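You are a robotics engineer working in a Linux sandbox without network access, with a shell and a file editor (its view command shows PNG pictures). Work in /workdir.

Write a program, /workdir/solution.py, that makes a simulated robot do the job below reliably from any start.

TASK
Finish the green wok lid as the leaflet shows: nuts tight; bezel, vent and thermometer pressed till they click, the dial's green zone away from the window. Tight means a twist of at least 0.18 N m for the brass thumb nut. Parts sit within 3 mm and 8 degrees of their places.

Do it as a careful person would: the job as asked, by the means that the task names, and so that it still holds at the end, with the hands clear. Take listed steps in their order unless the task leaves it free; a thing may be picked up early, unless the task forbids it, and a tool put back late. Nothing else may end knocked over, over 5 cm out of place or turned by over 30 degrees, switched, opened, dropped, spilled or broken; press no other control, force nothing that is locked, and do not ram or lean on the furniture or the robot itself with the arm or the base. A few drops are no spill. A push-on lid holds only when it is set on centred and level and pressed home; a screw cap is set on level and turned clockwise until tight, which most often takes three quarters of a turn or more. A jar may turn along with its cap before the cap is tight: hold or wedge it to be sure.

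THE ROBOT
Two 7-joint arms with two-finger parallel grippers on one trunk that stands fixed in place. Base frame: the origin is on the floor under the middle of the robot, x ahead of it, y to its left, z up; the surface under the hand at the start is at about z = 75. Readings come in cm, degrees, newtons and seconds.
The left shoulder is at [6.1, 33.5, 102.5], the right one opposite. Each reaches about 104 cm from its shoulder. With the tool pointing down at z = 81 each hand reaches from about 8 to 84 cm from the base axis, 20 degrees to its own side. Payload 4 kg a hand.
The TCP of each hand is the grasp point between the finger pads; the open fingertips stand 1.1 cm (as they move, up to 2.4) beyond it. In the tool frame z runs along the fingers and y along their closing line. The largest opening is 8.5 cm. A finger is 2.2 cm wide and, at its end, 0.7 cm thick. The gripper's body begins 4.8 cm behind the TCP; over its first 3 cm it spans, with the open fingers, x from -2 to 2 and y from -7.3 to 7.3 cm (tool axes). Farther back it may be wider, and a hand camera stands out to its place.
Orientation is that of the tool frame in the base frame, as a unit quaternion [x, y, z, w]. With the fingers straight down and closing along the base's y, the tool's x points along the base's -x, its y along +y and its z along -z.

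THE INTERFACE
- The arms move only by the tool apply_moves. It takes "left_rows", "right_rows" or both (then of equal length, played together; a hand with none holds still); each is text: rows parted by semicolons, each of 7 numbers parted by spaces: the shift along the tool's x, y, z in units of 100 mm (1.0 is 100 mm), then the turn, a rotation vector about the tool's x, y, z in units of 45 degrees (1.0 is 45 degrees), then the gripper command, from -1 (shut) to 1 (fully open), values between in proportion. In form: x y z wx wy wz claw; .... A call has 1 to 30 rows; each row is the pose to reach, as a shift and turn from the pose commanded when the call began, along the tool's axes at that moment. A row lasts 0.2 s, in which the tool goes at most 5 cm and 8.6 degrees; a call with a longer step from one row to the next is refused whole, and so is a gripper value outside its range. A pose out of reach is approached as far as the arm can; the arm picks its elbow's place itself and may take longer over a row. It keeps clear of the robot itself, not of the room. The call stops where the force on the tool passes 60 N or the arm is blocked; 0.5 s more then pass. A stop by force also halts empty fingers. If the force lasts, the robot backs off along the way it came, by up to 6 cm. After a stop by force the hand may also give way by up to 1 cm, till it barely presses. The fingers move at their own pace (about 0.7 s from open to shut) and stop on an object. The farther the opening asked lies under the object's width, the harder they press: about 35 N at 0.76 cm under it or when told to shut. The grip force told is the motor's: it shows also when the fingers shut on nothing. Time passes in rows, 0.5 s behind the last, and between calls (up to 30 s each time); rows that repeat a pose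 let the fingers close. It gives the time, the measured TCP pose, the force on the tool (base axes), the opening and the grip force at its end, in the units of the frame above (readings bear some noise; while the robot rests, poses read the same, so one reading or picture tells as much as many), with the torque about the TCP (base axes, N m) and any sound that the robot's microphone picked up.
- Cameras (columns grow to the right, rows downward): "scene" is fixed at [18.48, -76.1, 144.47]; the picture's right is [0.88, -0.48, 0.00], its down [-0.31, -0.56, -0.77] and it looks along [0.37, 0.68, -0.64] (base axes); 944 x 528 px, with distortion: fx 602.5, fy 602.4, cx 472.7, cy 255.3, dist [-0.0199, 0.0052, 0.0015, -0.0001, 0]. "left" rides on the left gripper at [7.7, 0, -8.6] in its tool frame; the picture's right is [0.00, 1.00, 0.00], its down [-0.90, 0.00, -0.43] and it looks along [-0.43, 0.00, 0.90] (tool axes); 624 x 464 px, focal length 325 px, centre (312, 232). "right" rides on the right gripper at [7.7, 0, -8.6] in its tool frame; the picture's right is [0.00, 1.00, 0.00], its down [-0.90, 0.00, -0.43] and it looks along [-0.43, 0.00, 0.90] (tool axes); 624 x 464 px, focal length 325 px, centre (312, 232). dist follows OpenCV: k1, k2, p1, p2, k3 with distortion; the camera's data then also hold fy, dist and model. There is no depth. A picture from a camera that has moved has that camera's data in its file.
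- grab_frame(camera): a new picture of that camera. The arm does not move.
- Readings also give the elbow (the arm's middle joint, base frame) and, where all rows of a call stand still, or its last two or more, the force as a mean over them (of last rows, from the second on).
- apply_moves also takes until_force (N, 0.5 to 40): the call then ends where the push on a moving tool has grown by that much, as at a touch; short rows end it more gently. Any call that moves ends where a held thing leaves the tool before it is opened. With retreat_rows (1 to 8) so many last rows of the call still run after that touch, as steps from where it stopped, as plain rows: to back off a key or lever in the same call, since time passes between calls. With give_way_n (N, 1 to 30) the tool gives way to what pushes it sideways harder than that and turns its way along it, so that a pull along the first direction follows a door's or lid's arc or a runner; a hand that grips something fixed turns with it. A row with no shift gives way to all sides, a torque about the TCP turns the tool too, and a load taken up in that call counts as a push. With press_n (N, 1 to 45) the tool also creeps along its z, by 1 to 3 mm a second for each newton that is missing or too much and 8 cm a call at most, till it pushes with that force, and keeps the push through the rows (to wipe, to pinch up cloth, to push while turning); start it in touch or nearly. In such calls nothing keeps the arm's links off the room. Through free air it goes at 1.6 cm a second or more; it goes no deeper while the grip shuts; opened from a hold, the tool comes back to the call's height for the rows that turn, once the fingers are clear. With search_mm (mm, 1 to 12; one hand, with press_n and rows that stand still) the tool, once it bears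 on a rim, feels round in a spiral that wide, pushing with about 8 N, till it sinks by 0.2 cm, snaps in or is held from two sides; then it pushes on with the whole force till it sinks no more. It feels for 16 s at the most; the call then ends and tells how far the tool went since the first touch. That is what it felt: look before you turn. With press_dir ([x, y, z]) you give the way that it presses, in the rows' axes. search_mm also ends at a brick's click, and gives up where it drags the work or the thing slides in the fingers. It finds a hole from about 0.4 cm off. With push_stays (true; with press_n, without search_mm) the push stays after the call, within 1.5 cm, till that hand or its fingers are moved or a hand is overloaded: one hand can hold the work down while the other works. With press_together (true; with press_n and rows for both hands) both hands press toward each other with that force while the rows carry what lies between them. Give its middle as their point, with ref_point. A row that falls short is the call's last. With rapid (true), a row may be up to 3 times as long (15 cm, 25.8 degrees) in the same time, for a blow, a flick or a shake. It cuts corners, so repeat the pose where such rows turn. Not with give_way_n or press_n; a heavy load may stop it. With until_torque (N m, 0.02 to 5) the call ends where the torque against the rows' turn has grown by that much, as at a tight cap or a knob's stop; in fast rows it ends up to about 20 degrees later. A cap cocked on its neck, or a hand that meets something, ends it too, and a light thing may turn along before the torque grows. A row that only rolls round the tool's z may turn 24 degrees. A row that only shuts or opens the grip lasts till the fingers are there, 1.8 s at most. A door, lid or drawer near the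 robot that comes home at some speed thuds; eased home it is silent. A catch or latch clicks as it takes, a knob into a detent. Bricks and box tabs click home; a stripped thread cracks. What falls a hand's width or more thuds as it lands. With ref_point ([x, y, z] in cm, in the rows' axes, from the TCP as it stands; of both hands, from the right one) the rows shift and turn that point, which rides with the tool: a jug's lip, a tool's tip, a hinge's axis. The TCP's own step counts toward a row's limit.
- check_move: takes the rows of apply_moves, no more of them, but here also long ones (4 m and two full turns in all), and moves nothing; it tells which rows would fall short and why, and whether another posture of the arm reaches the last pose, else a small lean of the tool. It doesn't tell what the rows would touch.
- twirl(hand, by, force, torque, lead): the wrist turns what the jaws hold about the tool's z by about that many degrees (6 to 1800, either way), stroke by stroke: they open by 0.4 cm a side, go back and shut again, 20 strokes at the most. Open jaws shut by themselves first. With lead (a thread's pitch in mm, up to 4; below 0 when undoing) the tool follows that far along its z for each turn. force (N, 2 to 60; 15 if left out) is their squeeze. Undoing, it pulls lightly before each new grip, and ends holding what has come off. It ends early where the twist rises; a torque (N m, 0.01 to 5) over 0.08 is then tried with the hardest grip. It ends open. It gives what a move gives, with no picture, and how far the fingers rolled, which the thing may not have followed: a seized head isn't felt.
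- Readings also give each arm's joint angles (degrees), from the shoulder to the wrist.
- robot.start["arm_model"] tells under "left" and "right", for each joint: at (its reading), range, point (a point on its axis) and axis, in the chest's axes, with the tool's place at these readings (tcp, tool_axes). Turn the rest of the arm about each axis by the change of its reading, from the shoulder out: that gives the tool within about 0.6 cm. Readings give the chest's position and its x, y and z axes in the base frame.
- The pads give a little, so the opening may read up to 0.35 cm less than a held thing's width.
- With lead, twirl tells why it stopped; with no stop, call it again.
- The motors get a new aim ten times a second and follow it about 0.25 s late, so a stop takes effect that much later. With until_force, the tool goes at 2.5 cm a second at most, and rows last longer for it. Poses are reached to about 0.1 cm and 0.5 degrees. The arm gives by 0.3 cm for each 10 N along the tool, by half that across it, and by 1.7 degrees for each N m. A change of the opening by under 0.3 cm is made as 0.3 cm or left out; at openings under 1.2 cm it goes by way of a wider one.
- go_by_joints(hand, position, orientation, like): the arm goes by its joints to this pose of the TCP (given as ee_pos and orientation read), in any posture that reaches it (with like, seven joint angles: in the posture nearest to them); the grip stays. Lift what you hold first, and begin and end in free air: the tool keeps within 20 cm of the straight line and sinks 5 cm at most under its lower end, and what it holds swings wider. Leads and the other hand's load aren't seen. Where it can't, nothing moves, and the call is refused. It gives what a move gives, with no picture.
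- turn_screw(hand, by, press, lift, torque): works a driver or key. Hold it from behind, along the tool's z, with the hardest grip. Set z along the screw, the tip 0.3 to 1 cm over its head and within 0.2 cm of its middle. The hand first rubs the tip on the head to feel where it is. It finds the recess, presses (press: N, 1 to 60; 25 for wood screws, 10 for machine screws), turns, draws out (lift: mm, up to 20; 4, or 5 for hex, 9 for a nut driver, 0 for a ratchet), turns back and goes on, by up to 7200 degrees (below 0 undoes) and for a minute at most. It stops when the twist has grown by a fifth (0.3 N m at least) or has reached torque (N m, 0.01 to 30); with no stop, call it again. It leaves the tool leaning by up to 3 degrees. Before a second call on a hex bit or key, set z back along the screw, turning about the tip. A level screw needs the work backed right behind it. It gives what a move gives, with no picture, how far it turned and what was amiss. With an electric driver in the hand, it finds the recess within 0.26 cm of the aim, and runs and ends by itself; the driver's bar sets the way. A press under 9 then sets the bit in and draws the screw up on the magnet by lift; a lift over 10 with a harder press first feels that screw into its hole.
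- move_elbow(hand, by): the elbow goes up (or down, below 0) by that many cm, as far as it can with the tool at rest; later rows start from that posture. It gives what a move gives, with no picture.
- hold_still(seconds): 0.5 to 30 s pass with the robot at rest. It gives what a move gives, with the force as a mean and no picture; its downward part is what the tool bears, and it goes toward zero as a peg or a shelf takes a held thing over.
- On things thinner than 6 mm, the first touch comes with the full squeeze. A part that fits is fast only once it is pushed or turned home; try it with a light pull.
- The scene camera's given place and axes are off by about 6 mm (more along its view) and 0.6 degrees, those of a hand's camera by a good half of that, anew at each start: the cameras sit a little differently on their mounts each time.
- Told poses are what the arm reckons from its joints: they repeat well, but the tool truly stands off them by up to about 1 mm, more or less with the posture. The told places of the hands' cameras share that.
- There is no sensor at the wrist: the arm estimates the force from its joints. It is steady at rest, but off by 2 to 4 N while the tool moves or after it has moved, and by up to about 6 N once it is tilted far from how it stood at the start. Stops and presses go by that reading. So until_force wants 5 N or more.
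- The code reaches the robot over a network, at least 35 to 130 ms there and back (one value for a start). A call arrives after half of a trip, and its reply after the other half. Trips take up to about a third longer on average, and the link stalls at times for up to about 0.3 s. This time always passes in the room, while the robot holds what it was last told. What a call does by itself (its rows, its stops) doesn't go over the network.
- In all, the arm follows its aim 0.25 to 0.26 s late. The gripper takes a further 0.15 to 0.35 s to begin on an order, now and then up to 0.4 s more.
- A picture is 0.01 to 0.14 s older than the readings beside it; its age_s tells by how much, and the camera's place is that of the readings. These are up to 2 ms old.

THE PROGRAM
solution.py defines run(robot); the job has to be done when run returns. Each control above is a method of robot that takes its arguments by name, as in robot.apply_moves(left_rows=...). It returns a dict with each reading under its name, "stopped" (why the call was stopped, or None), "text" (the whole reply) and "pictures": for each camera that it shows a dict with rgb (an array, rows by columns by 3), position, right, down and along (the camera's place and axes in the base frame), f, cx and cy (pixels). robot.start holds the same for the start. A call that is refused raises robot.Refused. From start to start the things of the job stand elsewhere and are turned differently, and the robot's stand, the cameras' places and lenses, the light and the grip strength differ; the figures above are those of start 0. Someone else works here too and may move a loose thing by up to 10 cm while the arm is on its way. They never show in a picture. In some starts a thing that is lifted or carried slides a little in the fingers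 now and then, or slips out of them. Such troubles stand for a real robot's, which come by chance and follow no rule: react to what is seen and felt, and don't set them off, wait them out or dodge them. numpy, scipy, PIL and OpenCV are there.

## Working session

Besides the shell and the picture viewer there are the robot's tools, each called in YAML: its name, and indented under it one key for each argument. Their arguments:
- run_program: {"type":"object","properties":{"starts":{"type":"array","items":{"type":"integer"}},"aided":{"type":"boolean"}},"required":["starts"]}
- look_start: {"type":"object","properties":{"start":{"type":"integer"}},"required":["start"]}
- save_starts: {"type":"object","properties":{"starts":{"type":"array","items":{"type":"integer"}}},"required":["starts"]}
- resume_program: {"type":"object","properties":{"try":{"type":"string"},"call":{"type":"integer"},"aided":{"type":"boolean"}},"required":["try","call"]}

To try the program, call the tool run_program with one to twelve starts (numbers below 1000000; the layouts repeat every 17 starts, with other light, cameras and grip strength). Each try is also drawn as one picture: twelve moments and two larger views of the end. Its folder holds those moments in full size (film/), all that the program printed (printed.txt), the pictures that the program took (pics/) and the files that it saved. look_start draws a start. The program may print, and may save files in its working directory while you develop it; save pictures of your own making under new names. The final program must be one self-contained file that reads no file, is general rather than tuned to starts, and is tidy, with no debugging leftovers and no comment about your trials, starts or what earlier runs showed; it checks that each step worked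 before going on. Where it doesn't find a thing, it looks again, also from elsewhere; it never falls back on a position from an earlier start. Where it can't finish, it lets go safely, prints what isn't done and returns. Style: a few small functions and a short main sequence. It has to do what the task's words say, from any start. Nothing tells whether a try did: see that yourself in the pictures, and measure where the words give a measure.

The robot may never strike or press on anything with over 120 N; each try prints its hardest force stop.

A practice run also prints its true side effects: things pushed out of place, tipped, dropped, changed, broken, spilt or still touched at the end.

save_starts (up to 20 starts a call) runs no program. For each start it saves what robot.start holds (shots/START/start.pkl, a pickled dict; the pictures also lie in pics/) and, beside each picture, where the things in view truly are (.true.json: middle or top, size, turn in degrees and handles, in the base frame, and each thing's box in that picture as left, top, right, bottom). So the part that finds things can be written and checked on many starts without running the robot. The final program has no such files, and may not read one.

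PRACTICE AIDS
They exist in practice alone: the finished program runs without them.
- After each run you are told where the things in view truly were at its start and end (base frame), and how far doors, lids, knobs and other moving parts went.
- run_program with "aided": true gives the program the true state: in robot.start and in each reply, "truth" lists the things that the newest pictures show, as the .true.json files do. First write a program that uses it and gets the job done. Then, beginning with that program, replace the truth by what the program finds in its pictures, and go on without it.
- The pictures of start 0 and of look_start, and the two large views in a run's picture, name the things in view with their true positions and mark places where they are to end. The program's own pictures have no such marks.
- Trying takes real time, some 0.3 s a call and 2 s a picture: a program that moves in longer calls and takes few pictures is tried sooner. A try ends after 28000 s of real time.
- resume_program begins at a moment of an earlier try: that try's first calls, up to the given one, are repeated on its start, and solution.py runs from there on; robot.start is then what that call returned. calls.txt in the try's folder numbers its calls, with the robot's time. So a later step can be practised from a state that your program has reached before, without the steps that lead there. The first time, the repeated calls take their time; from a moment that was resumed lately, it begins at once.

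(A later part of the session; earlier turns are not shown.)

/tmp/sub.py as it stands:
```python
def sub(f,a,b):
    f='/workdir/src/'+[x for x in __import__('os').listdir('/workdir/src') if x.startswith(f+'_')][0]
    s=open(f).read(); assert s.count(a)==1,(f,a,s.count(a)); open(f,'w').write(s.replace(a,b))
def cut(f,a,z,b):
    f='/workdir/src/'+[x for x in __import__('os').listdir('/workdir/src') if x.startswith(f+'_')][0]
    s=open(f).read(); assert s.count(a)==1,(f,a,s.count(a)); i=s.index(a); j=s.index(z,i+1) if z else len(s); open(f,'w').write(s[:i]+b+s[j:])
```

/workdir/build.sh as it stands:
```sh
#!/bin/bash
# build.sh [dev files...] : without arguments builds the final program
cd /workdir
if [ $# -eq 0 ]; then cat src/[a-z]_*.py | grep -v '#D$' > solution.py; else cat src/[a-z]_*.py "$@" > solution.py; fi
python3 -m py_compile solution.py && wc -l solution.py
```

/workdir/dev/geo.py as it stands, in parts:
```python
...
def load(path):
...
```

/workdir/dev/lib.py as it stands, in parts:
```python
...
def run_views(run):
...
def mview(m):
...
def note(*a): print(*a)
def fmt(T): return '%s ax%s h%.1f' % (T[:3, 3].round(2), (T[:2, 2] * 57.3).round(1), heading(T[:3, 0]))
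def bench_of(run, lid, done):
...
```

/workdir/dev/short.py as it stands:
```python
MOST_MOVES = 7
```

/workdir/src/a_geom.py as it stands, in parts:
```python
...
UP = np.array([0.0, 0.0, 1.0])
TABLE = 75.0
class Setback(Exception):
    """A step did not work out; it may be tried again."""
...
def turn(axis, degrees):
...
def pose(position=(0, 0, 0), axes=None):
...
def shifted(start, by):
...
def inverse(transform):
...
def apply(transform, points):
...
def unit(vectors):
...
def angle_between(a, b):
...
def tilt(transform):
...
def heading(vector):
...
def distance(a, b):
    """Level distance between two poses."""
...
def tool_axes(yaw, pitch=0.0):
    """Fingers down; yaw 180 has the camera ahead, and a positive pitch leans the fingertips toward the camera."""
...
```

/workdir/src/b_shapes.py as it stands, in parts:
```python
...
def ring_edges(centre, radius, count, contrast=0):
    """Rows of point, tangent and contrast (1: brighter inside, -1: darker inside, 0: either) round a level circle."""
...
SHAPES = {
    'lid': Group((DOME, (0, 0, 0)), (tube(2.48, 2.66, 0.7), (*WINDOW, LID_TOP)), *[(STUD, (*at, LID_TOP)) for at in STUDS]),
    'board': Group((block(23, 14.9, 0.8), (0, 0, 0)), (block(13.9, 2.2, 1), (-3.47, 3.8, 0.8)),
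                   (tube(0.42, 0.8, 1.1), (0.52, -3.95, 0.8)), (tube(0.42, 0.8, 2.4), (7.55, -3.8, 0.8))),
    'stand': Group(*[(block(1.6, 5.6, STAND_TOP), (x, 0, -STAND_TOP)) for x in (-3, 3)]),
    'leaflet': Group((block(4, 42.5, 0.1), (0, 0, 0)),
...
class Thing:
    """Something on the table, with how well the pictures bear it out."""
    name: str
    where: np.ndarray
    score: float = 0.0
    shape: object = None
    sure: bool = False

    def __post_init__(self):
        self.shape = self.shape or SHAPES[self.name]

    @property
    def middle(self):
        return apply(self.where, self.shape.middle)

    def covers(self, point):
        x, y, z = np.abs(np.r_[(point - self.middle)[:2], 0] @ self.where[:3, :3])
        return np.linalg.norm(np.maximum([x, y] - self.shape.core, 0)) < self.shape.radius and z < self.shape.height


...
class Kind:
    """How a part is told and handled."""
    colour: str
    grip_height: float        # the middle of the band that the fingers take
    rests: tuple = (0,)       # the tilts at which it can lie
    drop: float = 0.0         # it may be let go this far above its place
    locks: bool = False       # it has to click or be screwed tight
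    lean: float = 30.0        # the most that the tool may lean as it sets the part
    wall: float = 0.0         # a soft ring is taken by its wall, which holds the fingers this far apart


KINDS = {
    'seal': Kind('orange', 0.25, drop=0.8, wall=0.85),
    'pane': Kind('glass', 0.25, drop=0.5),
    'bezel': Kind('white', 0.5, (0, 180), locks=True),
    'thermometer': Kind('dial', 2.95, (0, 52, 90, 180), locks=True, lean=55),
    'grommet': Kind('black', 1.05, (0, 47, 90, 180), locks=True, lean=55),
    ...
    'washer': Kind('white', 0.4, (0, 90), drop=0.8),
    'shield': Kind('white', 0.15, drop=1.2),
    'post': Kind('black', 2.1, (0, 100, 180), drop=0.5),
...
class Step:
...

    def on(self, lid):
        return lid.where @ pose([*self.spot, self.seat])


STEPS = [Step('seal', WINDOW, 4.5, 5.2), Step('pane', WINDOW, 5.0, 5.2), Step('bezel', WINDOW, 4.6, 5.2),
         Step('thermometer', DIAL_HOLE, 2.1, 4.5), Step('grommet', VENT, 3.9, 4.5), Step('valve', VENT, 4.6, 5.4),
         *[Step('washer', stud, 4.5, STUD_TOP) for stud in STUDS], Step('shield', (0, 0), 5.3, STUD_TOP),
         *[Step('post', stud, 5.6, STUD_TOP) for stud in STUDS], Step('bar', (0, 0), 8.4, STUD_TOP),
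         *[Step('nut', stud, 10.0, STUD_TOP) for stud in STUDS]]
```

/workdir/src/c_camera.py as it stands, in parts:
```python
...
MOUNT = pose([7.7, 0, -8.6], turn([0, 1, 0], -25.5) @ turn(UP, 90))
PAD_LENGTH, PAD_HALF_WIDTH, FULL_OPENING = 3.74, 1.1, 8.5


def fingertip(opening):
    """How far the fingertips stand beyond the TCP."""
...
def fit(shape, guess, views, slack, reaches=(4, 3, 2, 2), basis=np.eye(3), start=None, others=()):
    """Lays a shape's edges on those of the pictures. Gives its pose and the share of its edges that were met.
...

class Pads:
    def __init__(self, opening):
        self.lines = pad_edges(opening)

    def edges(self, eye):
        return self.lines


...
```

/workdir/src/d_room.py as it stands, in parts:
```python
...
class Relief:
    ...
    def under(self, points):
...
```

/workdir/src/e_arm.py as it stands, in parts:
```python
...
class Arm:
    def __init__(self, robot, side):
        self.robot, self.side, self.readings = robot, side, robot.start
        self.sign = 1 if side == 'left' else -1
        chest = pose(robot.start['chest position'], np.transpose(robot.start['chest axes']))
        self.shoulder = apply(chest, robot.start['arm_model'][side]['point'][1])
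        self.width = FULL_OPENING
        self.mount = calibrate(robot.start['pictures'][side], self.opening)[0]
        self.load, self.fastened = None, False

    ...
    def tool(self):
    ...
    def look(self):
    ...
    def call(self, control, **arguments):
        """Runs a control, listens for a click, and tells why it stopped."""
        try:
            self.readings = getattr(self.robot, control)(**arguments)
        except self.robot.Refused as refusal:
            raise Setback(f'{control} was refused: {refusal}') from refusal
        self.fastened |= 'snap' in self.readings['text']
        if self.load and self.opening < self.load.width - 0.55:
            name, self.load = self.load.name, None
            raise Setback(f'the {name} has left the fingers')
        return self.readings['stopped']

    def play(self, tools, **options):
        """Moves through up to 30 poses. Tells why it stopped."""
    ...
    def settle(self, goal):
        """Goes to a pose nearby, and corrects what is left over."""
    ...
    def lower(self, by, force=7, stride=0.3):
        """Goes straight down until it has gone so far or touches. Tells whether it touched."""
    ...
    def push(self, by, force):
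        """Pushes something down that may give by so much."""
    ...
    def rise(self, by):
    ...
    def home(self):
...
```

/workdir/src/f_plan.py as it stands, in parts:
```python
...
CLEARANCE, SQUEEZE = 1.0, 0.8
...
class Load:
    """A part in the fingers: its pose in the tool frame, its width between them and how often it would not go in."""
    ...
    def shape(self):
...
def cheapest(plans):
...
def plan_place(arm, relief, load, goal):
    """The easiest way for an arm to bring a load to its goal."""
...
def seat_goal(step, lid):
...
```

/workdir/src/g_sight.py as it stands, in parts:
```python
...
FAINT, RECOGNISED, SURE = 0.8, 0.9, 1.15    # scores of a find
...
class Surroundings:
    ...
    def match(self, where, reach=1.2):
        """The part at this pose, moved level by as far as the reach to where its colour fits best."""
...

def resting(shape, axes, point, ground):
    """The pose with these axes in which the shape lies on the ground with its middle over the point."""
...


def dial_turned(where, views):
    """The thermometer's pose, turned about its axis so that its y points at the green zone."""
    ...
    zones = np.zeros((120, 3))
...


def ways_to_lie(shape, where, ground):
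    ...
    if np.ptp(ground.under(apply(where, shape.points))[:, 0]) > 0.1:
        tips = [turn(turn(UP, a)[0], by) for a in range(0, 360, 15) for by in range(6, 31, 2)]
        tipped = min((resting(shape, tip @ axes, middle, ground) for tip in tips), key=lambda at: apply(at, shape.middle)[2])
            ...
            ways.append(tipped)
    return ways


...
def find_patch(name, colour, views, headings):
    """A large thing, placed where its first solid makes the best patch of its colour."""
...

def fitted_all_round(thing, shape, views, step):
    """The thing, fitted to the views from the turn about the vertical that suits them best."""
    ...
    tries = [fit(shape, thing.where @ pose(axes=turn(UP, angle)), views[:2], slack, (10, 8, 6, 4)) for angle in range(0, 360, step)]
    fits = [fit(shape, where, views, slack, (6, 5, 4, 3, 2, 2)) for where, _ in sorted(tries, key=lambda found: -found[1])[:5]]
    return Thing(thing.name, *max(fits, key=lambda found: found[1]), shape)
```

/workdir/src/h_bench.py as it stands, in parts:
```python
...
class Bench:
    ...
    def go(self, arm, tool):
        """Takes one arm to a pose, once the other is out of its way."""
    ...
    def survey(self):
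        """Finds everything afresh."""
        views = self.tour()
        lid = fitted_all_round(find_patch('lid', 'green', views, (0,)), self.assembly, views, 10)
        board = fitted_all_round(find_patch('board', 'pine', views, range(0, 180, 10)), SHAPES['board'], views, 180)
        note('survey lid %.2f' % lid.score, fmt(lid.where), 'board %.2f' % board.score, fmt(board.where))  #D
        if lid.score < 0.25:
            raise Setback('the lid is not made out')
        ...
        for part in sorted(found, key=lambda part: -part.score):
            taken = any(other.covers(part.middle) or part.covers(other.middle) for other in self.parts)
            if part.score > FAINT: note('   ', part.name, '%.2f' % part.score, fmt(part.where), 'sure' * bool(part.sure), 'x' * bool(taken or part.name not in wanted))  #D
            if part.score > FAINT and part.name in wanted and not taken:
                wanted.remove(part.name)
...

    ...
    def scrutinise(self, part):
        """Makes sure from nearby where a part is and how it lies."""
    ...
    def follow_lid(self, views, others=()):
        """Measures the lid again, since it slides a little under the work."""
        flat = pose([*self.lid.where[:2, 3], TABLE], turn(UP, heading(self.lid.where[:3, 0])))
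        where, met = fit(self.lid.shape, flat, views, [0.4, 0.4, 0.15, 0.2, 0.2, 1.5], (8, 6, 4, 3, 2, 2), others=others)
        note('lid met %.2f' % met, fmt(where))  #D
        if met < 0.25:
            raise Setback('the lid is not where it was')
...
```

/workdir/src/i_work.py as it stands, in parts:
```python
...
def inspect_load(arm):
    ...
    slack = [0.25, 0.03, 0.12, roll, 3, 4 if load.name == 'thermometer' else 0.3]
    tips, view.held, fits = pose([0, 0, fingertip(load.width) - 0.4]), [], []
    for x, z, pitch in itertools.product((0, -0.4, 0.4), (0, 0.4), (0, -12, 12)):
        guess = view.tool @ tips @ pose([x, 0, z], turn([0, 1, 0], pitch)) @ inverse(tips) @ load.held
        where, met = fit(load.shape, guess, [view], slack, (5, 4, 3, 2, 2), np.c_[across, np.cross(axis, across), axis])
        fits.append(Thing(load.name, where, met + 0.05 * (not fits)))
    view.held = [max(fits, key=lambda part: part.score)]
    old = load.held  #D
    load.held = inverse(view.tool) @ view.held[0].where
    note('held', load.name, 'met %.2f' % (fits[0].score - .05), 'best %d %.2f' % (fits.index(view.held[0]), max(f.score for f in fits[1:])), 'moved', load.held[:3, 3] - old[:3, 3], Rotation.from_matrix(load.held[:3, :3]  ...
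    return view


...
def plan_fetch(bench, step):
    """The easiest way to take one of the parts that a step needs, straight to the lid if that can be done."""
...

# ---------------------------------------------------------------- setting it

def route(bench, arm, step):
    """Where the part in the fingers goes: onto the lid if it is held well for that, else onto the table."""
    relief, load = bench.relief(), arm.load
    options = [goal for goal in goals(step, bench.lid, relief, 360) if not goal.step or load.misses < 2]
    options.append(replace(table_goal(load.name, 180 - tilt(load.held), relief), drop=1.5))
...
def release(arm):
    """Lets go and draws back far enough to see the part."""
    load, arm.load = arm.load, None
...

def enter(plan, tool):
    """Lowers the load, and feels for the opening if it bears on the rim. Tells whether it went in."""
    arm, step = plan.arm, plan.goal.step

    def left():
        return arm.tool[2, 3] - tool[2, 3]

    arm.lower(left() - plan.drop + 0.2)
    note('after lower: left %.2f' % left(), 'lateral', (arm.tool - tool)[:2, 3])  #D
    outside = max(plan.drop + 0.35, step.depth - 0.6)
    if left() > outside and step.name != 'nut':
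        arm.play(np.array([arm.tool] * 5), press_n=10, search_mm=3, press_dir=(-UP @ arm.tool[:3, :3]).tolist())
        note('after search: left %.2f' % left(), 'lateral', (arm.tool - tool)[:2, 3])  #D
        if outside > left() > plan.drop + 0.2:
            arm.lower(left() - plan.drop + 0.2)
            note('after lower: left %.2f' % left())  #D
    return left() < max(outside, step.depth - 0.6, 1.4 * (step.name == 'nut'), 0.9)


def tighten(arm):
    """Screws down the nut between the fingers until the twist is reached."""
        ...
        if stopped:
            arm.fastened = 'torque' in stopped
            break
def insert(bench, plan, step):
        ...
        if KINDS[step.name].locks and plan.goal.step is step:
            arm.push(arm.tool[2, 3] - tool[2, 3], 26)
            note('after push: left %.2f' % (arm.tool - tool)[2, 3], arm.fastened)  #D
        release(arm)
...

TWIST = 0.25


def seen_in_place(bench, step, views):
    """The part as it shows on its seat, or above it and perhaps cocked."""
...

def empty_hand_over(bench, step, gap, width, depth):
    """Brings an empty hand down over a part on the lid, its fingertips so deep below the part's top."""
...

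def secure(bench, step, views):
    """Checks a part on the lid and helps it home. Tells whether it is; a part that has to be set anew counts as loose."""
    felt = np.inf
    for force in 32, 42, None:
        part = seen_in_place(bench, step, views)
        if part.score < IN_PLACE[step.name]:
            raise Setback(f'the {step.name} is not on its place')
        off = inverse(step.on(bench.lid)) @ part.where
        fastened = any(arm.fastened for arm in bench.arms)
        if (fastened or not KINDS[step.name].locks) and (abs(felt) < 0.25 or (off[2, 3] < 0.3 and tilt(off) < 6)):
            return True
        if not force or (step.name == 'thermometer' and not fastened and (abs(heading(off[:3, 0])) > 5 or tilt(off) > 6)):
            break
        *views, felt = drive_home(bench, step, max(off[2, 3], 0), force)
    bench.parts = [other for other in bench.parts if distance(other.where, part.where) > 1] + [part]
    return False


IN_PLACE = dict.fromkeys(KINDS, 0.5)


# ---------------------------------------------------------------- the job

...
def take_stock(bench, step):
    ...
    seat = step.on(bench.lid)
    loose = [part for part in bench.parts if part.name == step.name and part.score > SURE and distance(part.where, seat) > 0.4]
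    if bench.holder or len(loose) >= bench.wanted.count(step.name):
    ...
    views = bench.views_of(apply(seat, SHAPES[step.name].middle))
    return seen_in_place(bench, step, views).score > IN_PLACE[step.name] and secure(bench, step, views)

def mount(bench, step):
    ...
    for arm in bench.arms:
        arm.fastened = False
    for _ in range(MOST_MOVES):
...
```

```bash
cd /workdir; cat runs/0{07,08,09,10,11}*/log.txt 2>/dev/null | grep search_mm | sed -E 's/.*\| //; s/(left|right) joints allow[^]]*\]//; s/[-0-9.]+/N/g; s/\((left|right) hand\)//' | cut -c1-330 | sort | uniq -c | sort -rn | head; cat runs/011*/log.txt | grep -m3 search_mm | sed -E 's/.*\| //' | cut -c1-420; cat runs/011*/log.txt | grep -iE "snap|click|crack|thud" | sed -E 's/.*(sound[^.;]*).*/\1/; s/[0-9.]+/N/g' | cut -c1-100 | sort | uniq -c
```

```text
     12 stopped in row N : it sank and bears again, or is held from two sides; the commanded pose is now the measured one  the right tool went since the first touch: [N, N, N] stopped in row N (right hand): it sank and bears again, or is held from two sides; the commanded pose is now the measured one
      7 stopped in row N : it sank and bears again, or is held from two sides; the commanded pose is now the measured one  the left tool went since the first touch: [N, N, N] stopped in row N (left hand): it sank and bears again, or is held from two sides; the commanded pose is now the measured one
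      4   the right tool went since the first touch: [N, N, N]
      3 stopped in row N : it sank and bears again, or is held from two sides; the commanded pose is now the measured one  the right tool went since the first touch: [N, N, N] stops so far: N, the hardest at N N stopped in row N (right hand): it sank and bears again, or is held from two sides; the commanded pose is now the measured one
      1 stopped in row N : it sank and bears again, or is held from two sides; the commanded pose is now the measured one  the left tool went since the first touch: [N, N, N] heard: snap stopped in row N (left hand): it sank and bears again, or is held from two sides; the commanded pose is now the measured one
      1   the right tool went since the first touch: [N, N, N] stops so far: N, the hardest at N N
      1   the right tool went since the first touch: [N, N, N] heard: pop
      1   the left tool went since the first touch: [N, N, N]
stopped in row 5 (left hand): it sank and bears again, or is held from two sides; the commanded pose is now the measured one left joints allow a turn about the tool's z of: [260.0, -170.0] the left tool went since the first touch: [-0.05, 0.06, -0.66] heard: snap stopped in row 5 (left hand): it sank and bears again, or is held from two sides; the commanded pose is now the measured one
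stopped in row 5 (left hand): it sank and bears again, or is held from two sides; the commanded pose is now the measured one left joints allow a turn about the tool's z of: [270.0, -110.0] the left tool went since the first touch: [-0.05, 0.04, -6.28] stopped in row 5 (left hand): it sank and bears again, or is held from two sides; the commanded pose is now the measured one
stopped in row 5 (right hand): it sank and bears again, or is held from two sides; the commanded pose is now the measured one right joints allow a turn about the tool's z of: [220.0, -180.0] the right tool went since the first touch: [-0.26, -0.22, -5.16] stopped in row 5 (right hand): it sank and bears again, or is held from two sides; the commanded pose is now the measured one
      1   #N tN apply left_rows=N [N N N] F [ N -N -N] Tz -N wN/N q [ -N  N -N  N  N  N  N] | stopped in row
      1   #N tN apply left_rows=N press_n=N search_mm=N press_dir=[-N, N, N] [N -N N ] F [N N N] Tz -N wN/N 
      1   #N tN apply left_rows=N until_force=N [ N -N  N] F [-N  N  N] Tz -N wN/N q [ N  N -N  N  N  N -N] 
      1   #N tN apply left_rows=N until_force=N [ N -N  N] F [-N  N  N] Tz N wN/N q [ N  N -N  N  N  N -N] |
      1   #N tN apply left_rows=N until_force=N [ N -N  N] F [-N  N N] Tz N wN/N q [ N  N -N  N  N  N -N] | 
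      1   #N tN apply left_rows=N until_force=N [ N -N  N] F [N N N] Tz -N wN/N q [ N  N -N  N  N  N  N] | s
      1   #N tN apply left_rows=N until_force=N [N  -N N] F [-N  N  N] Tz -N wN/N q [ N  N  -N  N  N  N -N] 
      1   #N tN apply left_rows=N until_force=N [N  N N] F [ N -N  N] Tz -N wN/N q [ N  N -N  N  N  N  N] | 
      1   #N tN apply left_rows=N until_force=N [N  N N] F [-N  N  N] Tz -N wN/N q [ N  N -N  N  N  N  N] | 
      1   #N tN apply left_rows=N until_force=N [N  N N] F [-N -N  N] Tz N wN/N q [ N  N  -N  N   N  N -N] |
      1   #N tN apply left_rows=N until_force=N [N  N N] F [-N -N  N] Tz N wN/N q [ N  N -N  N  N  N -N] | s
      1   #N tN apply left_rows=N until_force=N [N  N N] F [N N N] Tz -N wN/N q [ N  N -N  N  N  N  N] | sto
      1   #N tN apply left_rows=N until_force=N [N  N N] F [N N N] Tz N wN/N q [ N  N  -N N   N  N -N] | sto
      1   #N tN apply left_rows=N until_force=N [N -N N] F [ N -N  N] Tz N wN/N q [ N  N -N  N  N  N  N] | s
      2   #N tN apply left_rows=N until_force=N [N -N N] F [-N  N  N] Tz -N wN/N q [ N  N -N  N  N  N  N] | 
      1   #N tN apply left_rows=N until_force=N [N -N N] F [-N  N  N] Tz N wN/N q [ N  N  -N  N  N  N -N] | 
      1   #N tN apply left_rows=N until_force=N [N -N N] F [-N  N  N] Tz N wN/N q [ N  N -N  N  N  N  N] | s
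      2   #N tN apply left_rows=N until_force=N [N -N N] F [-N  N  N] Tz N wN/N q [ N  N -N  N  N  N -N] | s
      1   #N tN apply left_rows=N until_force=N [N -N N] F [-N  N -N] Tz -N wN/N q [ N  N -N  N  N  N  N] | 
      1   #N tN apply left_rows=N until_force=N [N -N N] F [-N -N  N] Tz -N wN/N q [ N  N -N  N  N  N  -N] |
      1   #N tN apply left_rows=N until_force=N [N -N N] F [N N N] Tz -N wN/N q [ N  N -N  N  N  N  -N] | st
      1   #N tN apply left_rows=N until_force=N [N -N N] F [N N N] Tz -N wN/N q [ N  N -N  N  N  N  N] | sto
      1   #N tN apply left_rows=N until_force=N [N -N N] F [N N N] Tz N wN/N q [ N  N -N  N  N  N  N] | stop
      1   #N tN apply left_rows=N until_force=N [N -N N] F [N N N] Tz N wN/N q [ N  N -N  N  N  N -N] | stop
      1   #N tN apply left_rows=N until_force=N [N N N  ] F [-N -N  N] Tz N wN/N q [  N  N -N  N  N  N  N] |
      2   #N tN apply left_rows=N until_force=N [N N N] F [-N  N  N] Tz N wN/N q [  N  N -N  N  N  N  N] | s
      1   #N tN apply right_rows=N [N -N N] F [ N -N -N] Tz N wN/N q [ -N  N -N  N  N  N  N] |  right joints
      1   #N tN apply right_rows=N until_force=N [ N -N  N] F [-N -N  N] Tz -N wN/N q [  N  N -N  N  N  N  -
      1   #N tN apply right_rows=N until_force=N [N -N   N] F [-N -N  N] Tz -N wN/N q [  N   N   -N   N    N
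      1   #N tN apply right_rows=N until_force=N [N -N N ] F [-N  N  N] Tz N wN/N q [ N  N -N  N  N  N -N] |
      1   #N tN apply right_rows=N until_force=N [N -N N] F [ N -N  N] Tz N wN/N q [ N  N -N  N  N  N  -N] |
      2   #N tN apply right_rows=N until_force=N [N -N N] F [ N -N  N] Tz N wN/N q [ N  N -N  N  N  N -N] | 
      1   #N tN apply right_rows=N until_force=N [N -N N] F [-N  N  N] Tz -N wN/N q [  N  N -N  N  N  N  N] 
      1   #N tN apply right_rows=N until_force=N [N -N N] F [-N  N  N] Tz N wN/N q [ N  N  -N  N  N  N -N] |
      1   #N tN apply right_rows=N until_force=N [N -N N] F [-N -N  N] Tz N wN/N q [ N  N -N  N  N  N -N] | 
      1   #N tN apply right_rows=N until_force=N [N -N N] F [N N N] Tz N wN/N q [ N  N  -N  N   N  N -N] | s
      1   #N tN apply right_rows=N until_force=N [N -N N] F [N N N] Tz N wN/N q [ N  N -N  N  N  N  N] | sto
```

```bash
cd /workdir; grep -oh "heard: [a-z, ]*" runs/011*/log.txt | cut -c1-22 | sort | uniq -c; for f in runs/011*/log.txt; do n=$(grep -n "heard: pop" $f | head -1 | cut -d: -f1); [ -n "$n" ] && { echo $f; r=$(basename $(dirname $f)); ./lg $r $((n-3)) $((n+5)) 150 | grep -v look; }; done; for s in 0 1 13; do grep -E "^in place|^DONE" runs/011_start$s/log.txt | sed -E 's/in place\? met (\S+) colour (\S+) (\[[^]]*\]).*/\1+\2/' | tr '\n' ' ' | sed 's/DONE//g'; echo; done
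```

```text
      1 heard: pop
      2 heard: snap
     37 heard: snap stopped in
      1 heard: snap, snap stop
      1 heard: thud stopped in
runs/011_start14/log.txt
 #154 t332 right=3 [70.32 -2. 84. ] F [ 3. -1. 2.] Tz -0.03 w2.30/41 | 
 #155 t333 right=5 until_force=7 [70.31 -1.98 83.61] F [ 0. -1. 4.] Tz 0.24 w2.30/40 | stopped in row 4 TOUCH stopped in row 4 (right hand): the force
after lower: left 0.87 lateral [0.02 0.01]
 #156 t351 right=5 press_n=10 search_mm=3 [70.12 -2.02 83.21] F [ 3. -1. 8.] Tz 0.03 w2.30/41 | the right tool went since the first touch: [-0.22, -0.
after search: left 0.47 lateral [-0.17 -0.03]
 #157 t352 right=2 until_force=7 [70.15 -2. 83.17] F [ 1. -3. 13.] Tz 0.08 w2.30/41 | 
after lower: left 0.43
 #158 t356 right=29 until_force=26 [70.23 -2.08 82.91] F [-2. 0. 4.] Tz 0.08 w2.38/41 | stopped in row 20 TOUCH heard: snap, snap stopped in row 20 (r
after push: left 0.17 True
0.82+0.69  seal 0.73+0.55  pane 0.65+0.85 0.74+0.77  bezel 0.84+0.41 0.81+0.30  thermometer 0.55+0.87 0.47+0.71 0.47+0.71 0.47+0.72 0.47+0.72 0.46+0.70 0.46+0.70 0.49+0.70 0.48+0.70 0.46+0.70 0.46+0.70 0.48+0.70 0.48+0.70 
0.61+0.61  seal 0.66+0.56  pane 0.66+0.68 0.77+0.76  bezel 0.79+0.27 0.77+0.23  thermometer 0.66+0.77 0.63+0.78  grommet 0.88+0.88  valve 0.63+0.81  washer 0.70+0.80  washer 0.75+0.98  shield 0.47+0.90  post 0.53+0.86  post 0.52+0.93 0.53+0.90  bar 0.15+-0.02 0.14+-0.02 0.69+0.71  nut 0.13+-0.01 
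0.67+0.67  seal 0.74+0.62  pane 0.64+0.76 0.64+0.75  bezel 0.80+0.25  thermometer 0.37+0.83  grommet 0.72+0.92  valve 0.69+0.94  washer 0.73+0.96  washer 0.77+0.99  shield 0.52+0.80  post 0.51+0.85  post 0.67+0.95  bar 0.66+0.65  nut 0.58+0.70  nut 
```

```bash
cd /workdir; python3 - <<'E'
import re,glob,collections
D=collections.defaultdict(list)
for f in sorted(glob.glob('runs/011_start*/log.txt')):
    last=None
    for l in open(f):
        m=re.match(r'in place\? met (\S+) colour (\S+) \[([^]]*)\] ax\[([^]]*)\] h(\S+)',l)
        if m: last=m
        m=re.match(r'DONE (\w+)',l)
        if m: D[m.group(1)].append('%.2f/z%.2f/t%.0f'%(float(last.group(1))+float(last.group(2)),float(last.group(3).split()[2]),max(abs(float(x)) for x in last.group(4).split()))+('/h'+last.group(5) if m.group(1)=='thermometer' else ''))
for k,v in D.items(): print(k,' '.join(sorted(v)))
E
```

```text
seal 1.18/z-0.04/t0 1.19/z0.01/t2 1.22/z-0.10/t0 1.31/z-0.02/t0 1.34/z0.18/t3 1.35/z-0.04/t0 1.41/z-0.03/t0 1.41/z-0.07/t0 1.42/z-0.06/t0 1.43/z-0.07/t0 1.44/z-0.07/t1 1.51/z-0.02/t0
pane 1.17/z0.01/t1 1.20/z-0.03/t1 1.21/z0.10/t1 1.22/z-0.01/t2 1.24/z0.13/t1 1.25/z0.06/t1 1.26/z0.27/t2 1.27/z0.06/t1 1.28/z0.04/t2 1.35/z0.11/t5 1.36/z0.08/t0 1.36/z0.09/t1
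bezel 1.39/z-0.12/t1 1.41/z-0.10/t1 1.44/z-0.12/t1 1.46/z-0.08/t0 1.46/z-0.14/t1 1.47/z-0.12/t1 1.47/z-0.14/t1 1.50/z-0.13/t1 1.51/z-0.14/t1 1.52/z-0.14/t1 1.53/z-0.14/t1 1.55/z-0.16/t0
thermometer 1.00/z-0.03/t0/h-2.2 1.05/z-0.08/t0/h-1.2 1.11/z-0.11/t0/h0.5 1.14/z-0.07/t1/h0.1 1.15/z0.07/t1/h2.8 1.21/z-0.03/t0/h0.0 1.39/z-0.04/t0/h0.1 1.39/z0.07/t1/h0.4 1.44/z-0.06/t0/h-0.2 1.53/z0.07/t0/h0.5
grommet 1.20/z-0.05/t1 1.21/z0.07/t0 1.35/z-0.01/t1 1.35/z0.12/t1 1.41/z-0.05/t1 1.48/z-0.07/t1 1.52/z-0.11/t2 1.55/z-0.00/t1 1.55/z-0.01/t0
valve 1.60/z-0.04/t0 1.60/z-0.18/t1 1.64/z-0.05/t1 1.71/z-0.04/t2 1.71/z-0.05/t1 1.72/z-0.11/t0 1.73/z0.01/t0 1.74/z0.06/t1 1.76/z0.30/t1
washer 1.44/z-0.03/t0 1.44/z0.00/t2 1.50/z-0.06/t1 1.60/z-0.09/t1 1.63/z-0.05/t0 1.64/z0.20/t2 1.66/z-0.08/t1 1.66/z-0.11/t1 1.67/z-0.09/t0 1.67/z-0.09/t1 1.68/z-0.04/t0 1.69/z-0.03/t1 1.69/z-0.04/t1 1.72/z-0.08/t1 1.72/z0.02/t1 1.73/z-0.10/t1 1.76/z-0.02/t1
shield 1.71/z-0.05/t1 1.73/z0.02/t1 1.74/z-0.06/t1 1.75/z-0.07/t1 1.75/z-0.09/t2 1.76/z-0.01/t1 1.76/z-0.04/t0 1.80/z-0.05/t1
post 1.32/z-0.09/t1 1.36/z-0.17/t2 1.37/z-0.12/t1 1.39/z-0.08/t0 1.46/z-0.21/t2 1.47/z-0.13/t1 1.48/z-0.16/t1 1.50/z-0.14/t1 1.53/z-0.14/t0 1.54/z-0.09/t0 1.56/z-0.12/t0 1.59/z-0.09/t0 1.60/z-0.07/t0 1.61/z-0.06/t0 1.63/z0.00/t0 1.67/z-0.09/t1
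bar 1.43/z-0.08/t0 1.62/z-0.08/t0 1.66/z-0.08/t0 1.69/z-0.11/t0 1.70/z-0.10/t1 1.72/z-0.02/t2 1.72/z-0.06/t0 1.76/z-0.06/t1
nut 1.27/z0.05/t1 1.28/z0.02/t4 1.31/z-0.02/t1 1.35/z0.02/t1 1.36/z-0.00/t1 1.38/z0.01/t1 1.40/z-0.01/t1 1.40/z-0.07/t0 1.45/z-0.01/t1 1.46/z-0.08/t1 1.50/z-0.01/t0 1.58/z-0.05/t1 1.59/z-0.07/t2 1.61/z-0.01/t1 1.61/z-0.06/t0
```

```bash
cd /workdir; for f in runs/011*/log.txt; do r=$(basename $(dirname $f)); for n in $(grep -n "has left the fingers" $f | cut -d: -f1); do echo $r; ./lg $r $((n-5)) $((n-1)) 110 | grep -vE "look|^held|^route"; nm=$(sed -n ${n}p $f | cut -d' ' -f2); tail -n +$n $f | grep -m1 "fetch $nm" | cut -c1-90; done; done
```

```text
011_start0
sighted 1.34 [-0.02 -0.13 -0.06] [63.77 33.37 74.95] ax[-0.06 -0.04] h0.0
 #56 t110 left=4 [63.75 33.39 79.06] F [-1. 1. 0.] Tz 0.08 w7.03/0 | 
 #57 t112 left=7 until_force=7 [63.78 33.4 77.03] F [-2. 0. 1.] Tz 0.09 w7.03/0 | 
 #58 t113 left=1 [63.79 33.4 77.03] F [-1. -0. 1.] Tz 0.12 w5.88/27 | 
 #59 t114 left=3 [63.75 33.35 80.99] F [-1. 1. -2.] Tz 0.10 w5.01/0 | stopped in row 3 (left hand): the held t
===== fetch bezel left cost 6.1 from [64.23 33.22 74.94] ax[0.   0.02] h-0.0 held [0.   0.
011_start14
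 #42 t100 left=3 [65.88 23.37 83.08] F [ 2. -1. -1.] Tz -0.19 w4.56/41 | 
 #44 t103 left=13 [59.92 -5.01 90.3 ] F [ 0. -1. -1.] Tz -0.09 w3.78/0 | stopped in row 11 (left hand): the he
===== fetch pane left cost 4.2 from [51.85  4.42 74.99] ax[-0.  0.] h0.0 held [0.   0.   2
011_start7
sighted 1.36 [ 0.07 0.08 -0.01] [65.06 33.21 76.78] ax[-0.01 0. ] h0.0
 #46 t108 left=4 [65.08 33.22 81.05] F [ 1. 0. -1.] Tz 0.14 w5.59/0 | 
 #47 t110 left=7 until_force=7 [65.09 33.21 79.13] F [1. 1. 1.] Tz 0.12 w5.59/0 | 
 #48 t111 left=1 [65.09 33.22 79.13] F [1. 1. 1.] Tz 0.09 w4.56/27 | 
 #49 t112 left=3 [65.02 33.18 83.15] F [ 1. 0. -2.] Tz -0.10 w3.72/0 | 
===== fetch pane left cost 4.3 from [65.44 31.08 76.38] ax[  0.4  -15.91] h0.0 held [-0.35
011_start7
 #300 t583 right=3 [ 58.61 -34.45 82.59] F [ 1. 0. -2.] Tz -0.13 w1.80/20 | 
 #302 t586 right=15 [ 53.7 -18.59 91.64] F [-1. 1. -0.] Tz -0.18 w1.13/0 | stopped in row 9 (right hand): the 
===== fetch post right cost 2.0 from [ 56.18 -24.36  74.97] ax[-0.  0.] h0.0 held [0.   0.
011_start8
 #58 t129 left=3 [65.71 30.27 81.09] F [-0. -2. -2.] Tz 0.04 w5.92/29 | 
 #60 t131 left=17 [63.89 23.47 90.06] F [ 2. -1. -0.] Tz -0.16 w5.24/0 | stopped in row 6 (left hand): the hel
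===== fetch bezel left cost 106.0 from [65.72 30.35 75.06] ax[-0.01  0.07] h0.0 held [-0. 
```

```bash
cd /workdir; cat > /tmp/e1.py <<'E'
exec(open('/tmp/sub.py').read())
# shapes
sub('b', """    wall: float = 0.0         # a soft ring""", """    proud: float = 0.3        # lowered into its opening, it may still stand this far above its place
    wall: float = 0.0         # a soft ring""")
sub('b', "(0, 52, 90, 180), locks=True, lean=55)", "(0, 52, 90, 180), locks=True, lean=55, proud=1.4)")
sub('b', "Kind('white', 0.15, drop=1.2)", "Kind('white', 0.0, drop=1.2)")
sub('b', """    def on(self, lid):
""", """    def on(self, lid):
""")
# camera
sub('c', """class Pads:""", '''def fit_from_round_about(shape, guess, views, slack, others=()):
    """Fits a large shape, starting farther and farther from the guess for as long as it is met badly."""
    fits = []
    for radius, count in (0, 1), (0.5, 6), (1, 12):
        for by in ring_edges(0, radius, count)[:, :3]:
            fits.append(fit(shape, shifted(guess, by), views, slack, (8, 6, 4, 3, 2, 2), others=others))
        if best_met(fits)[1] > WELL_MET:
            break
    return best_met(fits)


def best_met(fits):
    return max(fits, key=lambda found: found[1])


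class Pads:''')
sub('c', "PAD_LENGTH, PAD_HALF_WIDTH, FULL_OPENING = 3.74, 1.1, 8.5\n", "PAD_LENGTH, PAD_HALF_WIDTH, FULL_OPENING = 3.74, 1.1, 8.5\nBARELY_MET, WELL_MET = 0.28, 0.42    # shares of a shape's edges that a fit finds in the pictures\n")
# arm
sub('e', "self.load, self.fastened = None, False", "self.load, self.locked = None, 0")
sub('e', """        self.fastened |= 'snap' in self.readings['text']
""", """        heard = self.readings['text'].partition('heard:')[2].partition('\\n')[0]
        self.locked += heard.count('snap') - heard.count('pop')
""")
sub('e', '"""Runs a control, listens for a click, and tells why it stopped."""', '"""Runs a control, counts the parts that it hears click in or out, and tells why it stopped."""')
# sight
cut('g', 'def resting(', 'def dial_turned', '''def resting(shape, axes, point, ground, overhang=0.45):
    """The pose in which the shape lies with its middle over the point. Its rim may touch what stands beside it."""
    where = pose(point - axes @ shape.middle, axes)
    points = apply(where, shape.points)
    inward = (point - points) * [1, 1, 0]
    points += unit(inward) * np.minimum(np.linalg.norm(inward, axis=1, keepdims=True), overhang)
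    return shifted(where, (ground.under(points)[:, 0] - points[:, 2]).max() * UP)


''')
cut('g', "        tips = [turn(turn(UP, a)[0], by) for a in range(0, 360, 15)", "    return ways", '''        tips = [turn(turn(UP, a)[0], by) for a in range(0, 360, 15) for by in range(0, 31, 3)]
        tipped = min((resting(shape, tip @ axes, middle, ground, 0) for tip in tips), key=lambda at: apply(at, shape.middle)[2])
        if angle_between(tipped[:3, 2], axes[:, 2]) > 4:
            ways.append(tipped)
''')
cut('g', "    fits = [fit(shape, where, views, slack, (6, 5, 4, 3, 2, 2))", None, '''    fits = [fit(shape, where, views, slack, (6, 5, 4, 3, 2, 2)) for where, _ in sorted(tries, key=lambda found: -found[1])[:5]]
    for guess in *likely, *[where for where, _ in fits]:
        if best_met(fits)[1] < WELL_MET:
            fits.append(fit_from_round_about(shape, guess, views, slack))
    return Thing(thing.name, *best_met(fits), shape)
''')
sub('g', "def fitted_all_round(thing, shape, views, step):", "def fitted_all_round(thing, shape, views, step, likely=()):")
# bench
sub('h', "self.assembly, views, 10)", "self.assembly, views, 10, [self.flat_lid] if self.lid else [])")
sub('h', "if lid.score < 0.25:", "if lid.score < BARELY_MET:")
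sub('h', """    @property
    def ground(self):""", '''    @property
    def flat_lid(self):
        return pose([*self.lid.where[:2, 3], TABLE], turn(UP, heading(self.lid.where[:3, 0])))

    @property
    def ground(self):''')
cut('h', "        flat = pose([*self.lid.where", "        note('lid met", '''        where, met = fit_from_round_about(self.lid.shape, self.flat_lid, views, [0.4, 0.4, 0.15, 0.2, 0.2, 1.5], others)
''')
sub('h', "if met < 0.25:", "if met < BARELY_MET:")
sub('h', """            taken = any(other.covers(part.middle) or part.covers(other.middle) for other in self.parts)
""", """            alike = [Thing(step.name, step.on(lid)) for step in self.done if KINDS[step.name].colour == KINDS[part.name].colour]
            taken = any(other.covers(part.middle) or part.covers(other.middle) for other in self.parts)
            taken |= any(mounted.covers(part.middle) for mounted in alike)
""")
# work
cut('i', "    tips, view.held, fits =", "    old = load.held", '''    tips, view.held, fits = pose([0, 0, fingertip(load.width) - 0.4]), [], []
    for x, z, pitch in itertools.product((0, -0.4, 0.4), (0, 0.4), (0, -12, 12)):
        guess = view.tool @ tips @ pose([x, 0, z], turn([0, 1, 0], pitch)) @ inverse(tips) @ load.held
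        where, met = fit(load.shape, guess, [view], slack, (5, 4, 3, 2, 2), np.c_[across, np.cross(axis, across), axis])
        fits.append(Thing(load.name, where, met + 0.2 * (not fits)))
        if fits[0].score > WELL_MET + 0.2:
            break
    view.held = [max(fits, key=lambda part: part.score)]
''')
sub('i', "'met %.2f' % (fits[0].score - .05), 'best %d %.2f' % (fits.index(view.held[0]), max(f.score for f in fits[1:]))", "'met %.2f' % (fits[0].score - .2), 'best %d %.2f' % (fits.index(view.held[0]), max([0] + [f.score for f in fits[1:]]))")
cut('i', "def enter(", "def tighten", '''def enter(plan, tool):
    """Lowers the load, and feels for the way on wherever it bears on a rim. Tells whether it went in."""
    arm, step = plan.arm, plan.goal.step
    enough = plan.drop + KINDS[step.name].proud

    def left():
        return arm.tool[2, 3] - tool[2, 3]

    arm.lower(left() - plan.drop + 0.2)
    note('after lower: left %.2f' % left(), 'lateral', (arm.tool - tool)[:2, 3])  #D
    for _ in range(2):
        if left() > enough:
            arm.play(np.array([arm.tool] * 5), press_n=10, search_mm=3, press_dir=(-UP @ arm.tool[:3, :3]).tolist())
            note('after search: left %.2f' % left(), 'lateral', (arm.tool - tool)[:2, 3])  #D
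        if left() < enough + 0.3:
            return True
    return left() < step.depth - 1.5


''')
sub('i', "arm.fastened = 'torque' in stopped", "arm.locked = int('torque' in stopped)")
sub('i', "arm.push(arm.tool[2, 3] - tool[2, 3], 26)", "arm.push(arm.tool[2, 3] - tool[2, 3], PUSHES[0])")
sub('i', "% (arm.tool - tool)[2, 3], arm.fastened)", "% (arm.tool - tool)[2, 3], arm.locked > 0)")
sub('i', "TWIST = 0.25\n\n\n", "")
sub('i', "# ---------------------------------------------------------------- setting it\n", "# ---------------------------------------------------------------- setting it\n\nTWIST = 0.25         # N m, for the nuts\nPUSHES = 33, 40      # N, for the parts that click\n\n")
cut('i', "def empty_hand_over(", "def secure(", '''def empty_hand_over(bench, step, gap, width, depth, leans=(0,)):
    """Brings an empty hand over a part on the lid, to take it so deep below its top. Gives the plan for that."""
    goal, relief, plans = replace(seat_goal(step, bench.lid), keyed=False), bench.relief(), []
    for arm, lean in itertools.product(bench.arms, leans):
        lowest_edge = pose([-0.7 * np.sign(lean), 0, fingertip(width)], tool_axes(0, lean).T)
        plan = plan_place(arm, relief, Load(step.name, lowest_edge @ pose((depth - SHAPES[step.name].height) * UP), width), goal)
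        plans.append(replace(plan, cost=plan.cost + distance(arm.tool, plan.place) / 10))
    plan = cheapest(plans)
    if not plan:
        raise Setback(f'the hand does not get at the {step.name}')
    note('empty hand', plan.arm.side, 'cost %.1f' % plan.cost, 'lean %.0f' % (180 - tilt(plan.place)))  #D
    plan.arm.width = width
    bench.go(plan.arm, shifted(plan.place, (gap + depth + 3) * UP))
    plan.arm.settle(shifted(plan.place, (gap + depth + 0.5) * UP))
    return plan


def drive_home(bench, step, gap, force):
    """Screws a nut down further, or pushes any other part with the fingertips. Gives a picture, and the gap it felt."""
    radius, felt = SHAPES[step.name].radius, np.inf
    if step.name == 'nut':
        arm = empty_hand_over(bench, step, gap, 2 * radius + CLEARANCE, 0.85).arm
        arm.lower(1.35)
        tighten(arm)
    else:
        plan = empty_hand_over(bench, step, gap, max(1.2, 2 * radius - 2), 0, range(-30, 31, 10))
        arm = plan.arm
        arm.push(gap + 0.5, force if KINDS[step.name].locks else force / 3)
        felt = arm.tool[2, 3] - plan.place[2, 3]
        note('felt %.2f' % felt)  #D
    arm.rise(4)
    return arm.look(), felt


''')
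cut('i', "def secure(", "# ---------------------------------------------------------------- the job", '''def secure(bench, step, views):
    """Checks a part on the lid and helps it home. Tells whether it is; a part that has to be set anew counts as loose."""
    felt, locks = np.inf, KINDS[step.name].locks
    for force in *PUSHES, None:
        part = seen_in_place(bench, step, views)
        if part.score < FAINT:
            raise Setback(f'the {step.name} is not on its place')
        off = inverse(step.on(bench.lid)) @ part.where
        locked = sum(arm.locked for arm in bench.arms) > 0
        clicked = locked and step.name != 'nut'
        if (locked or not locks) and (abs(felt) < 0.25 or (off[2, 3] < 0.3 + 0.3 * clicked and tilt(off) < 6)):
            return True
        if not force or (step.name == 'thermometer' and not locked and (abs(heading(off[:3, 0])) > 5 or tilt(off) > 6)):
            break
        *views, felt = drive_home(bench, step, max(off[2, 3], 0), force)
    bench.parts = [other for other in bench.parts if distance(other.where, part.where) > 1] + [part]
    return False


''')
sub('i', "distance(part.where, seat) > 0.4]", "distance(part.where, seat) > 1.4]")
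sub('i', ".score > IN_PLACE[step.name] and", ".score > FAINT and")
sub('i', "arm.fastened = False", "arm.locked = 0")
sub('i', '"""Lets go and draws back far enough to see the part."""', '"""Lets go. Gives the part as it was left."""')
E
python3 /tmp/e1.py; grep -n "fastened\|IN_PLACE" src/*; grep -n "leans" src/i_work.py | cut -c1-120
```

```text
81:    note('===== fetch', step.name, plan.arm.side, 'cost %.1f' % plan.cost, 'from', fmt(plan.part.where), 'held', fmt(
100:    note('route', 'seat' if plan.goal.step is step else 'hole' if plan.goal.step else 'table', 'cost %.1f drop %.2f 
220:def empty_hand_over(bench, step, gap, width, depth, leans=(0,)):
223:    for arm, lean in itertools.product(bench.arms, leans):
```

```bash
cd /workdir; sed -i 's/width, depth, leans=(0,))/width, depth, pitches=(0,))/; s/for arm, lean in itertools.product(bench.arms, leans):/for arm, pitch in itertools.product(bench.arms, pitches):/; s/pose(\[-0.7 \* np.sign(lean), 0, fingertip(width)\], tool_axes(0, lean).T)/pose([-0.7 * np.sign(pitch), 0, fingertip(width)], tool_axes(0, pitch).T)/' src/i_work.py; cat /tmp/t1.py; grep -nE "look|survey lid" runs/011_start7/log.txt | grep -B8 "survey lid 0.[12]" | sed -E 's/.* v([0-9]+)$/\1/' | cut -c1-30 | tr '\n' ' '
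```

```text
exec(open('dev/lib.py').read())
def note(*a): print(*a)
def fmt(T): return '%s ax%s h%.1f' % (T[:3, 3], T[:2, 2] * 57.3, heading(T[:3, 0]))
np.set_printoptions(precision=2)
for s in map(int,sys.argv[1:]):
    views,T=dataset(s,'survey*')
    b=Bench(R(load(f'runs/006_start{s}/start.pkl'))); b.tour=lambda: views
    t0=time.time(); b.survey(); print('time',time.time()-t0)
    for st in STEPS[:3]:
        t0=time.time(); p=plan_fetch(b,st); print(st.name,p.cost,p.arm.side,time.time()-t0)
        p.arm.load=p.load; b.parts.remove(p.part); t0=time.time(); route(b,p.arm,st); p.arm.load=None; b.tick_off(st); print(time.time()-t0)
68 69 70 71 72 73 74 75 400:survey lid 0.23 [49.64  1. 76 77 78 79 80 81 82 83 420:survey lid 0.21 [49.93  0. -- 99 100 101 102 103 104 105 106 507:survey lid 0.19 [49.65  1. 
```

```bash
cd /workdir; cat > /tmp/u3.py <<'E'
exec(open('dev/lib.py').read())
np.set_printoptions(precision=2)
M=run_views('011_start7')
for a,n,prev in (68,8,1),(68,8,0),(76,8,0),(99,9,0):
    b=bench_of('011_start7',(49.2,.85,91.7),n); views=[mview(m) for m in M[a:a+8]]
    t0=time.time(); p=find_patch('lid','green',views,(0,)); l=fitted_all_round(p,b.assembly,views,10,[b.flat_lid]*prev); print(p.where[:2,3],'%.2f'%l.score,fmt(l.where),time.time()-t0)
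M=run_views('011_start9')
b=bench_of('011_start9',(62.5,-6.4,-94.3),7); b.tour=lambda:[mview(m) for m in M[49:57]]; b.survey()
for pair in (59,60),(71,72):
    w=[p for p in b.parts if p.name=='washer'][0]
    b.views_of=lambda p:[mview(M[i]) for i in pair]; b.scrutinise(w)
try:
    p=plan_fetch(b,STEPS[7]); print(p.cost,fmt(p.load.held))
except Setback as e: print(e)
M=run_views('011_start1')
b=bench_of('011_start1',(60.35,-9.9,-89.3),12); b.tour=lambda:[mview(m) for m in M[78:86]]; b.survey()
for s,lid,st in (0,None,4),(3,None,3),(4,None,3):
    l=[x for x in open(f'runs/011_start{s}/log.txt') if x.startswith('survey lid')][-1]
    import re; x,y=map(float,re.search(r'\[([^]]*)\]',l).group(1).split()[:2]); h=float(re.search(r' h(\S+)',l).group(1))
    b=bench_of(f'011_start{s}',(x,y,h),st); b.go=lambda *a:None
    for a in b.arms: a.settle=lambda *a:None
    empty_hand_over(b,STEPS[st],0,2,0,range(-30,31,10))
E
python3 /tmp/u3.py
```

```text
[50.   1.5] 0.59 [49.19  0.81 74.99] ax[0. 0.] h91.8 5.976847887039185
[50.   1.5] 0.52 [49.23  0.81 74.99] ax[-0.  0.] h91.6 11.487763404846191
[50.    0.25] 0.54 [49.22  0.86 74.99] ax[0. 0.] h91.5 7.05811882019043
[50.   1.5] 0.57 [49.25  0.81 75.  ] ax[0. 0.] h91.7 23.48501682281494
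survey lid 0.61 [62.51 -6.38 75.01] ax[-0.  0.] h-94.2 board 0.65 [60.27 19.51 75.  ] ax[-0. -0.] h0.0
    shield 1.62 [ 70.69 -31.5   76.2 ] ax[-0.  0.] h90.1 sure 
    bar 1.58 [ 63.79 -30.54  75.  ] ax[0. 0.] h73.4 sure 
    post 1.46 [41.51 -1.82 75.01] ax[-0. -0.] h-0.0 sure 
    nut 1.44 [ 59.25 -43.89  75.  ] ax[0. 0.] h-0.0 sure 
    nut 1.43 [ 47.1  -28.25  75.01] ax[0. 0.] h-0.0 sure 
    post 1.41 [ 36.58 -13.12  75.02] ax[-0.  0.] h0.0 sure 
    washer 1.38 [ 64.78 -11.56  79.52] ax[0. 0.] h-0.0 sure 
    post 1.00 [67.19 58.36 76.41] ax[-56.2  -4.7] h-85.3  x
    post 0.82 [58.29 51.22 77.8 ] ax[ 0. -0.] h0.0  x
    post 0.82 [58.29 51.2  77.8 ] ax[ 0. -0.] h0.0  x
    shield 0.81 [ 43.18 -57.05  76.2 ] ax[0. 0.] h-0.3  x
scrutinised washer 1.03 [ 64.74 -11.59  79.52] ax[ 0. -0.] h0.0 tilt 0 False
scrutinised washer 1.16 [ 64.76 -11.61  79.54] ax[0. 0.] h-0.0 tilt 0 True
3.2283866870071245 [0.35 0.   2.49] ax[-0. -0.] h10.0
survey lid 0.59 [60.35 -9.9  74.99] ax[ 0. -0.] h-89.3 board 0.60 [60.27 14.51 75.  ] ax[-0.  0.] h0.0
    nut 1.39 [ 51.14 -31.03  75.  ] ax[0. 0.] h-0.0 sure 
    nut 1.06 [63.58 -6.12 80.73] ax[ -1.2 -57.3] h-1.2  
    nut 0.96 [57.9  54.14 75.  ] ax[ 0. -0.] h0.0  x
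empty hand left cost 5.4 lean 20
empty hand right cost 4.8 lean 10
empty hand right cost 4.5 lean 10
```

```bash
cd /workdir; echo "MOST_MOVES = 8" > dev/short.py; ./build.sh dev/short.py dev/head.py
```

```text
1567 solution.py
```

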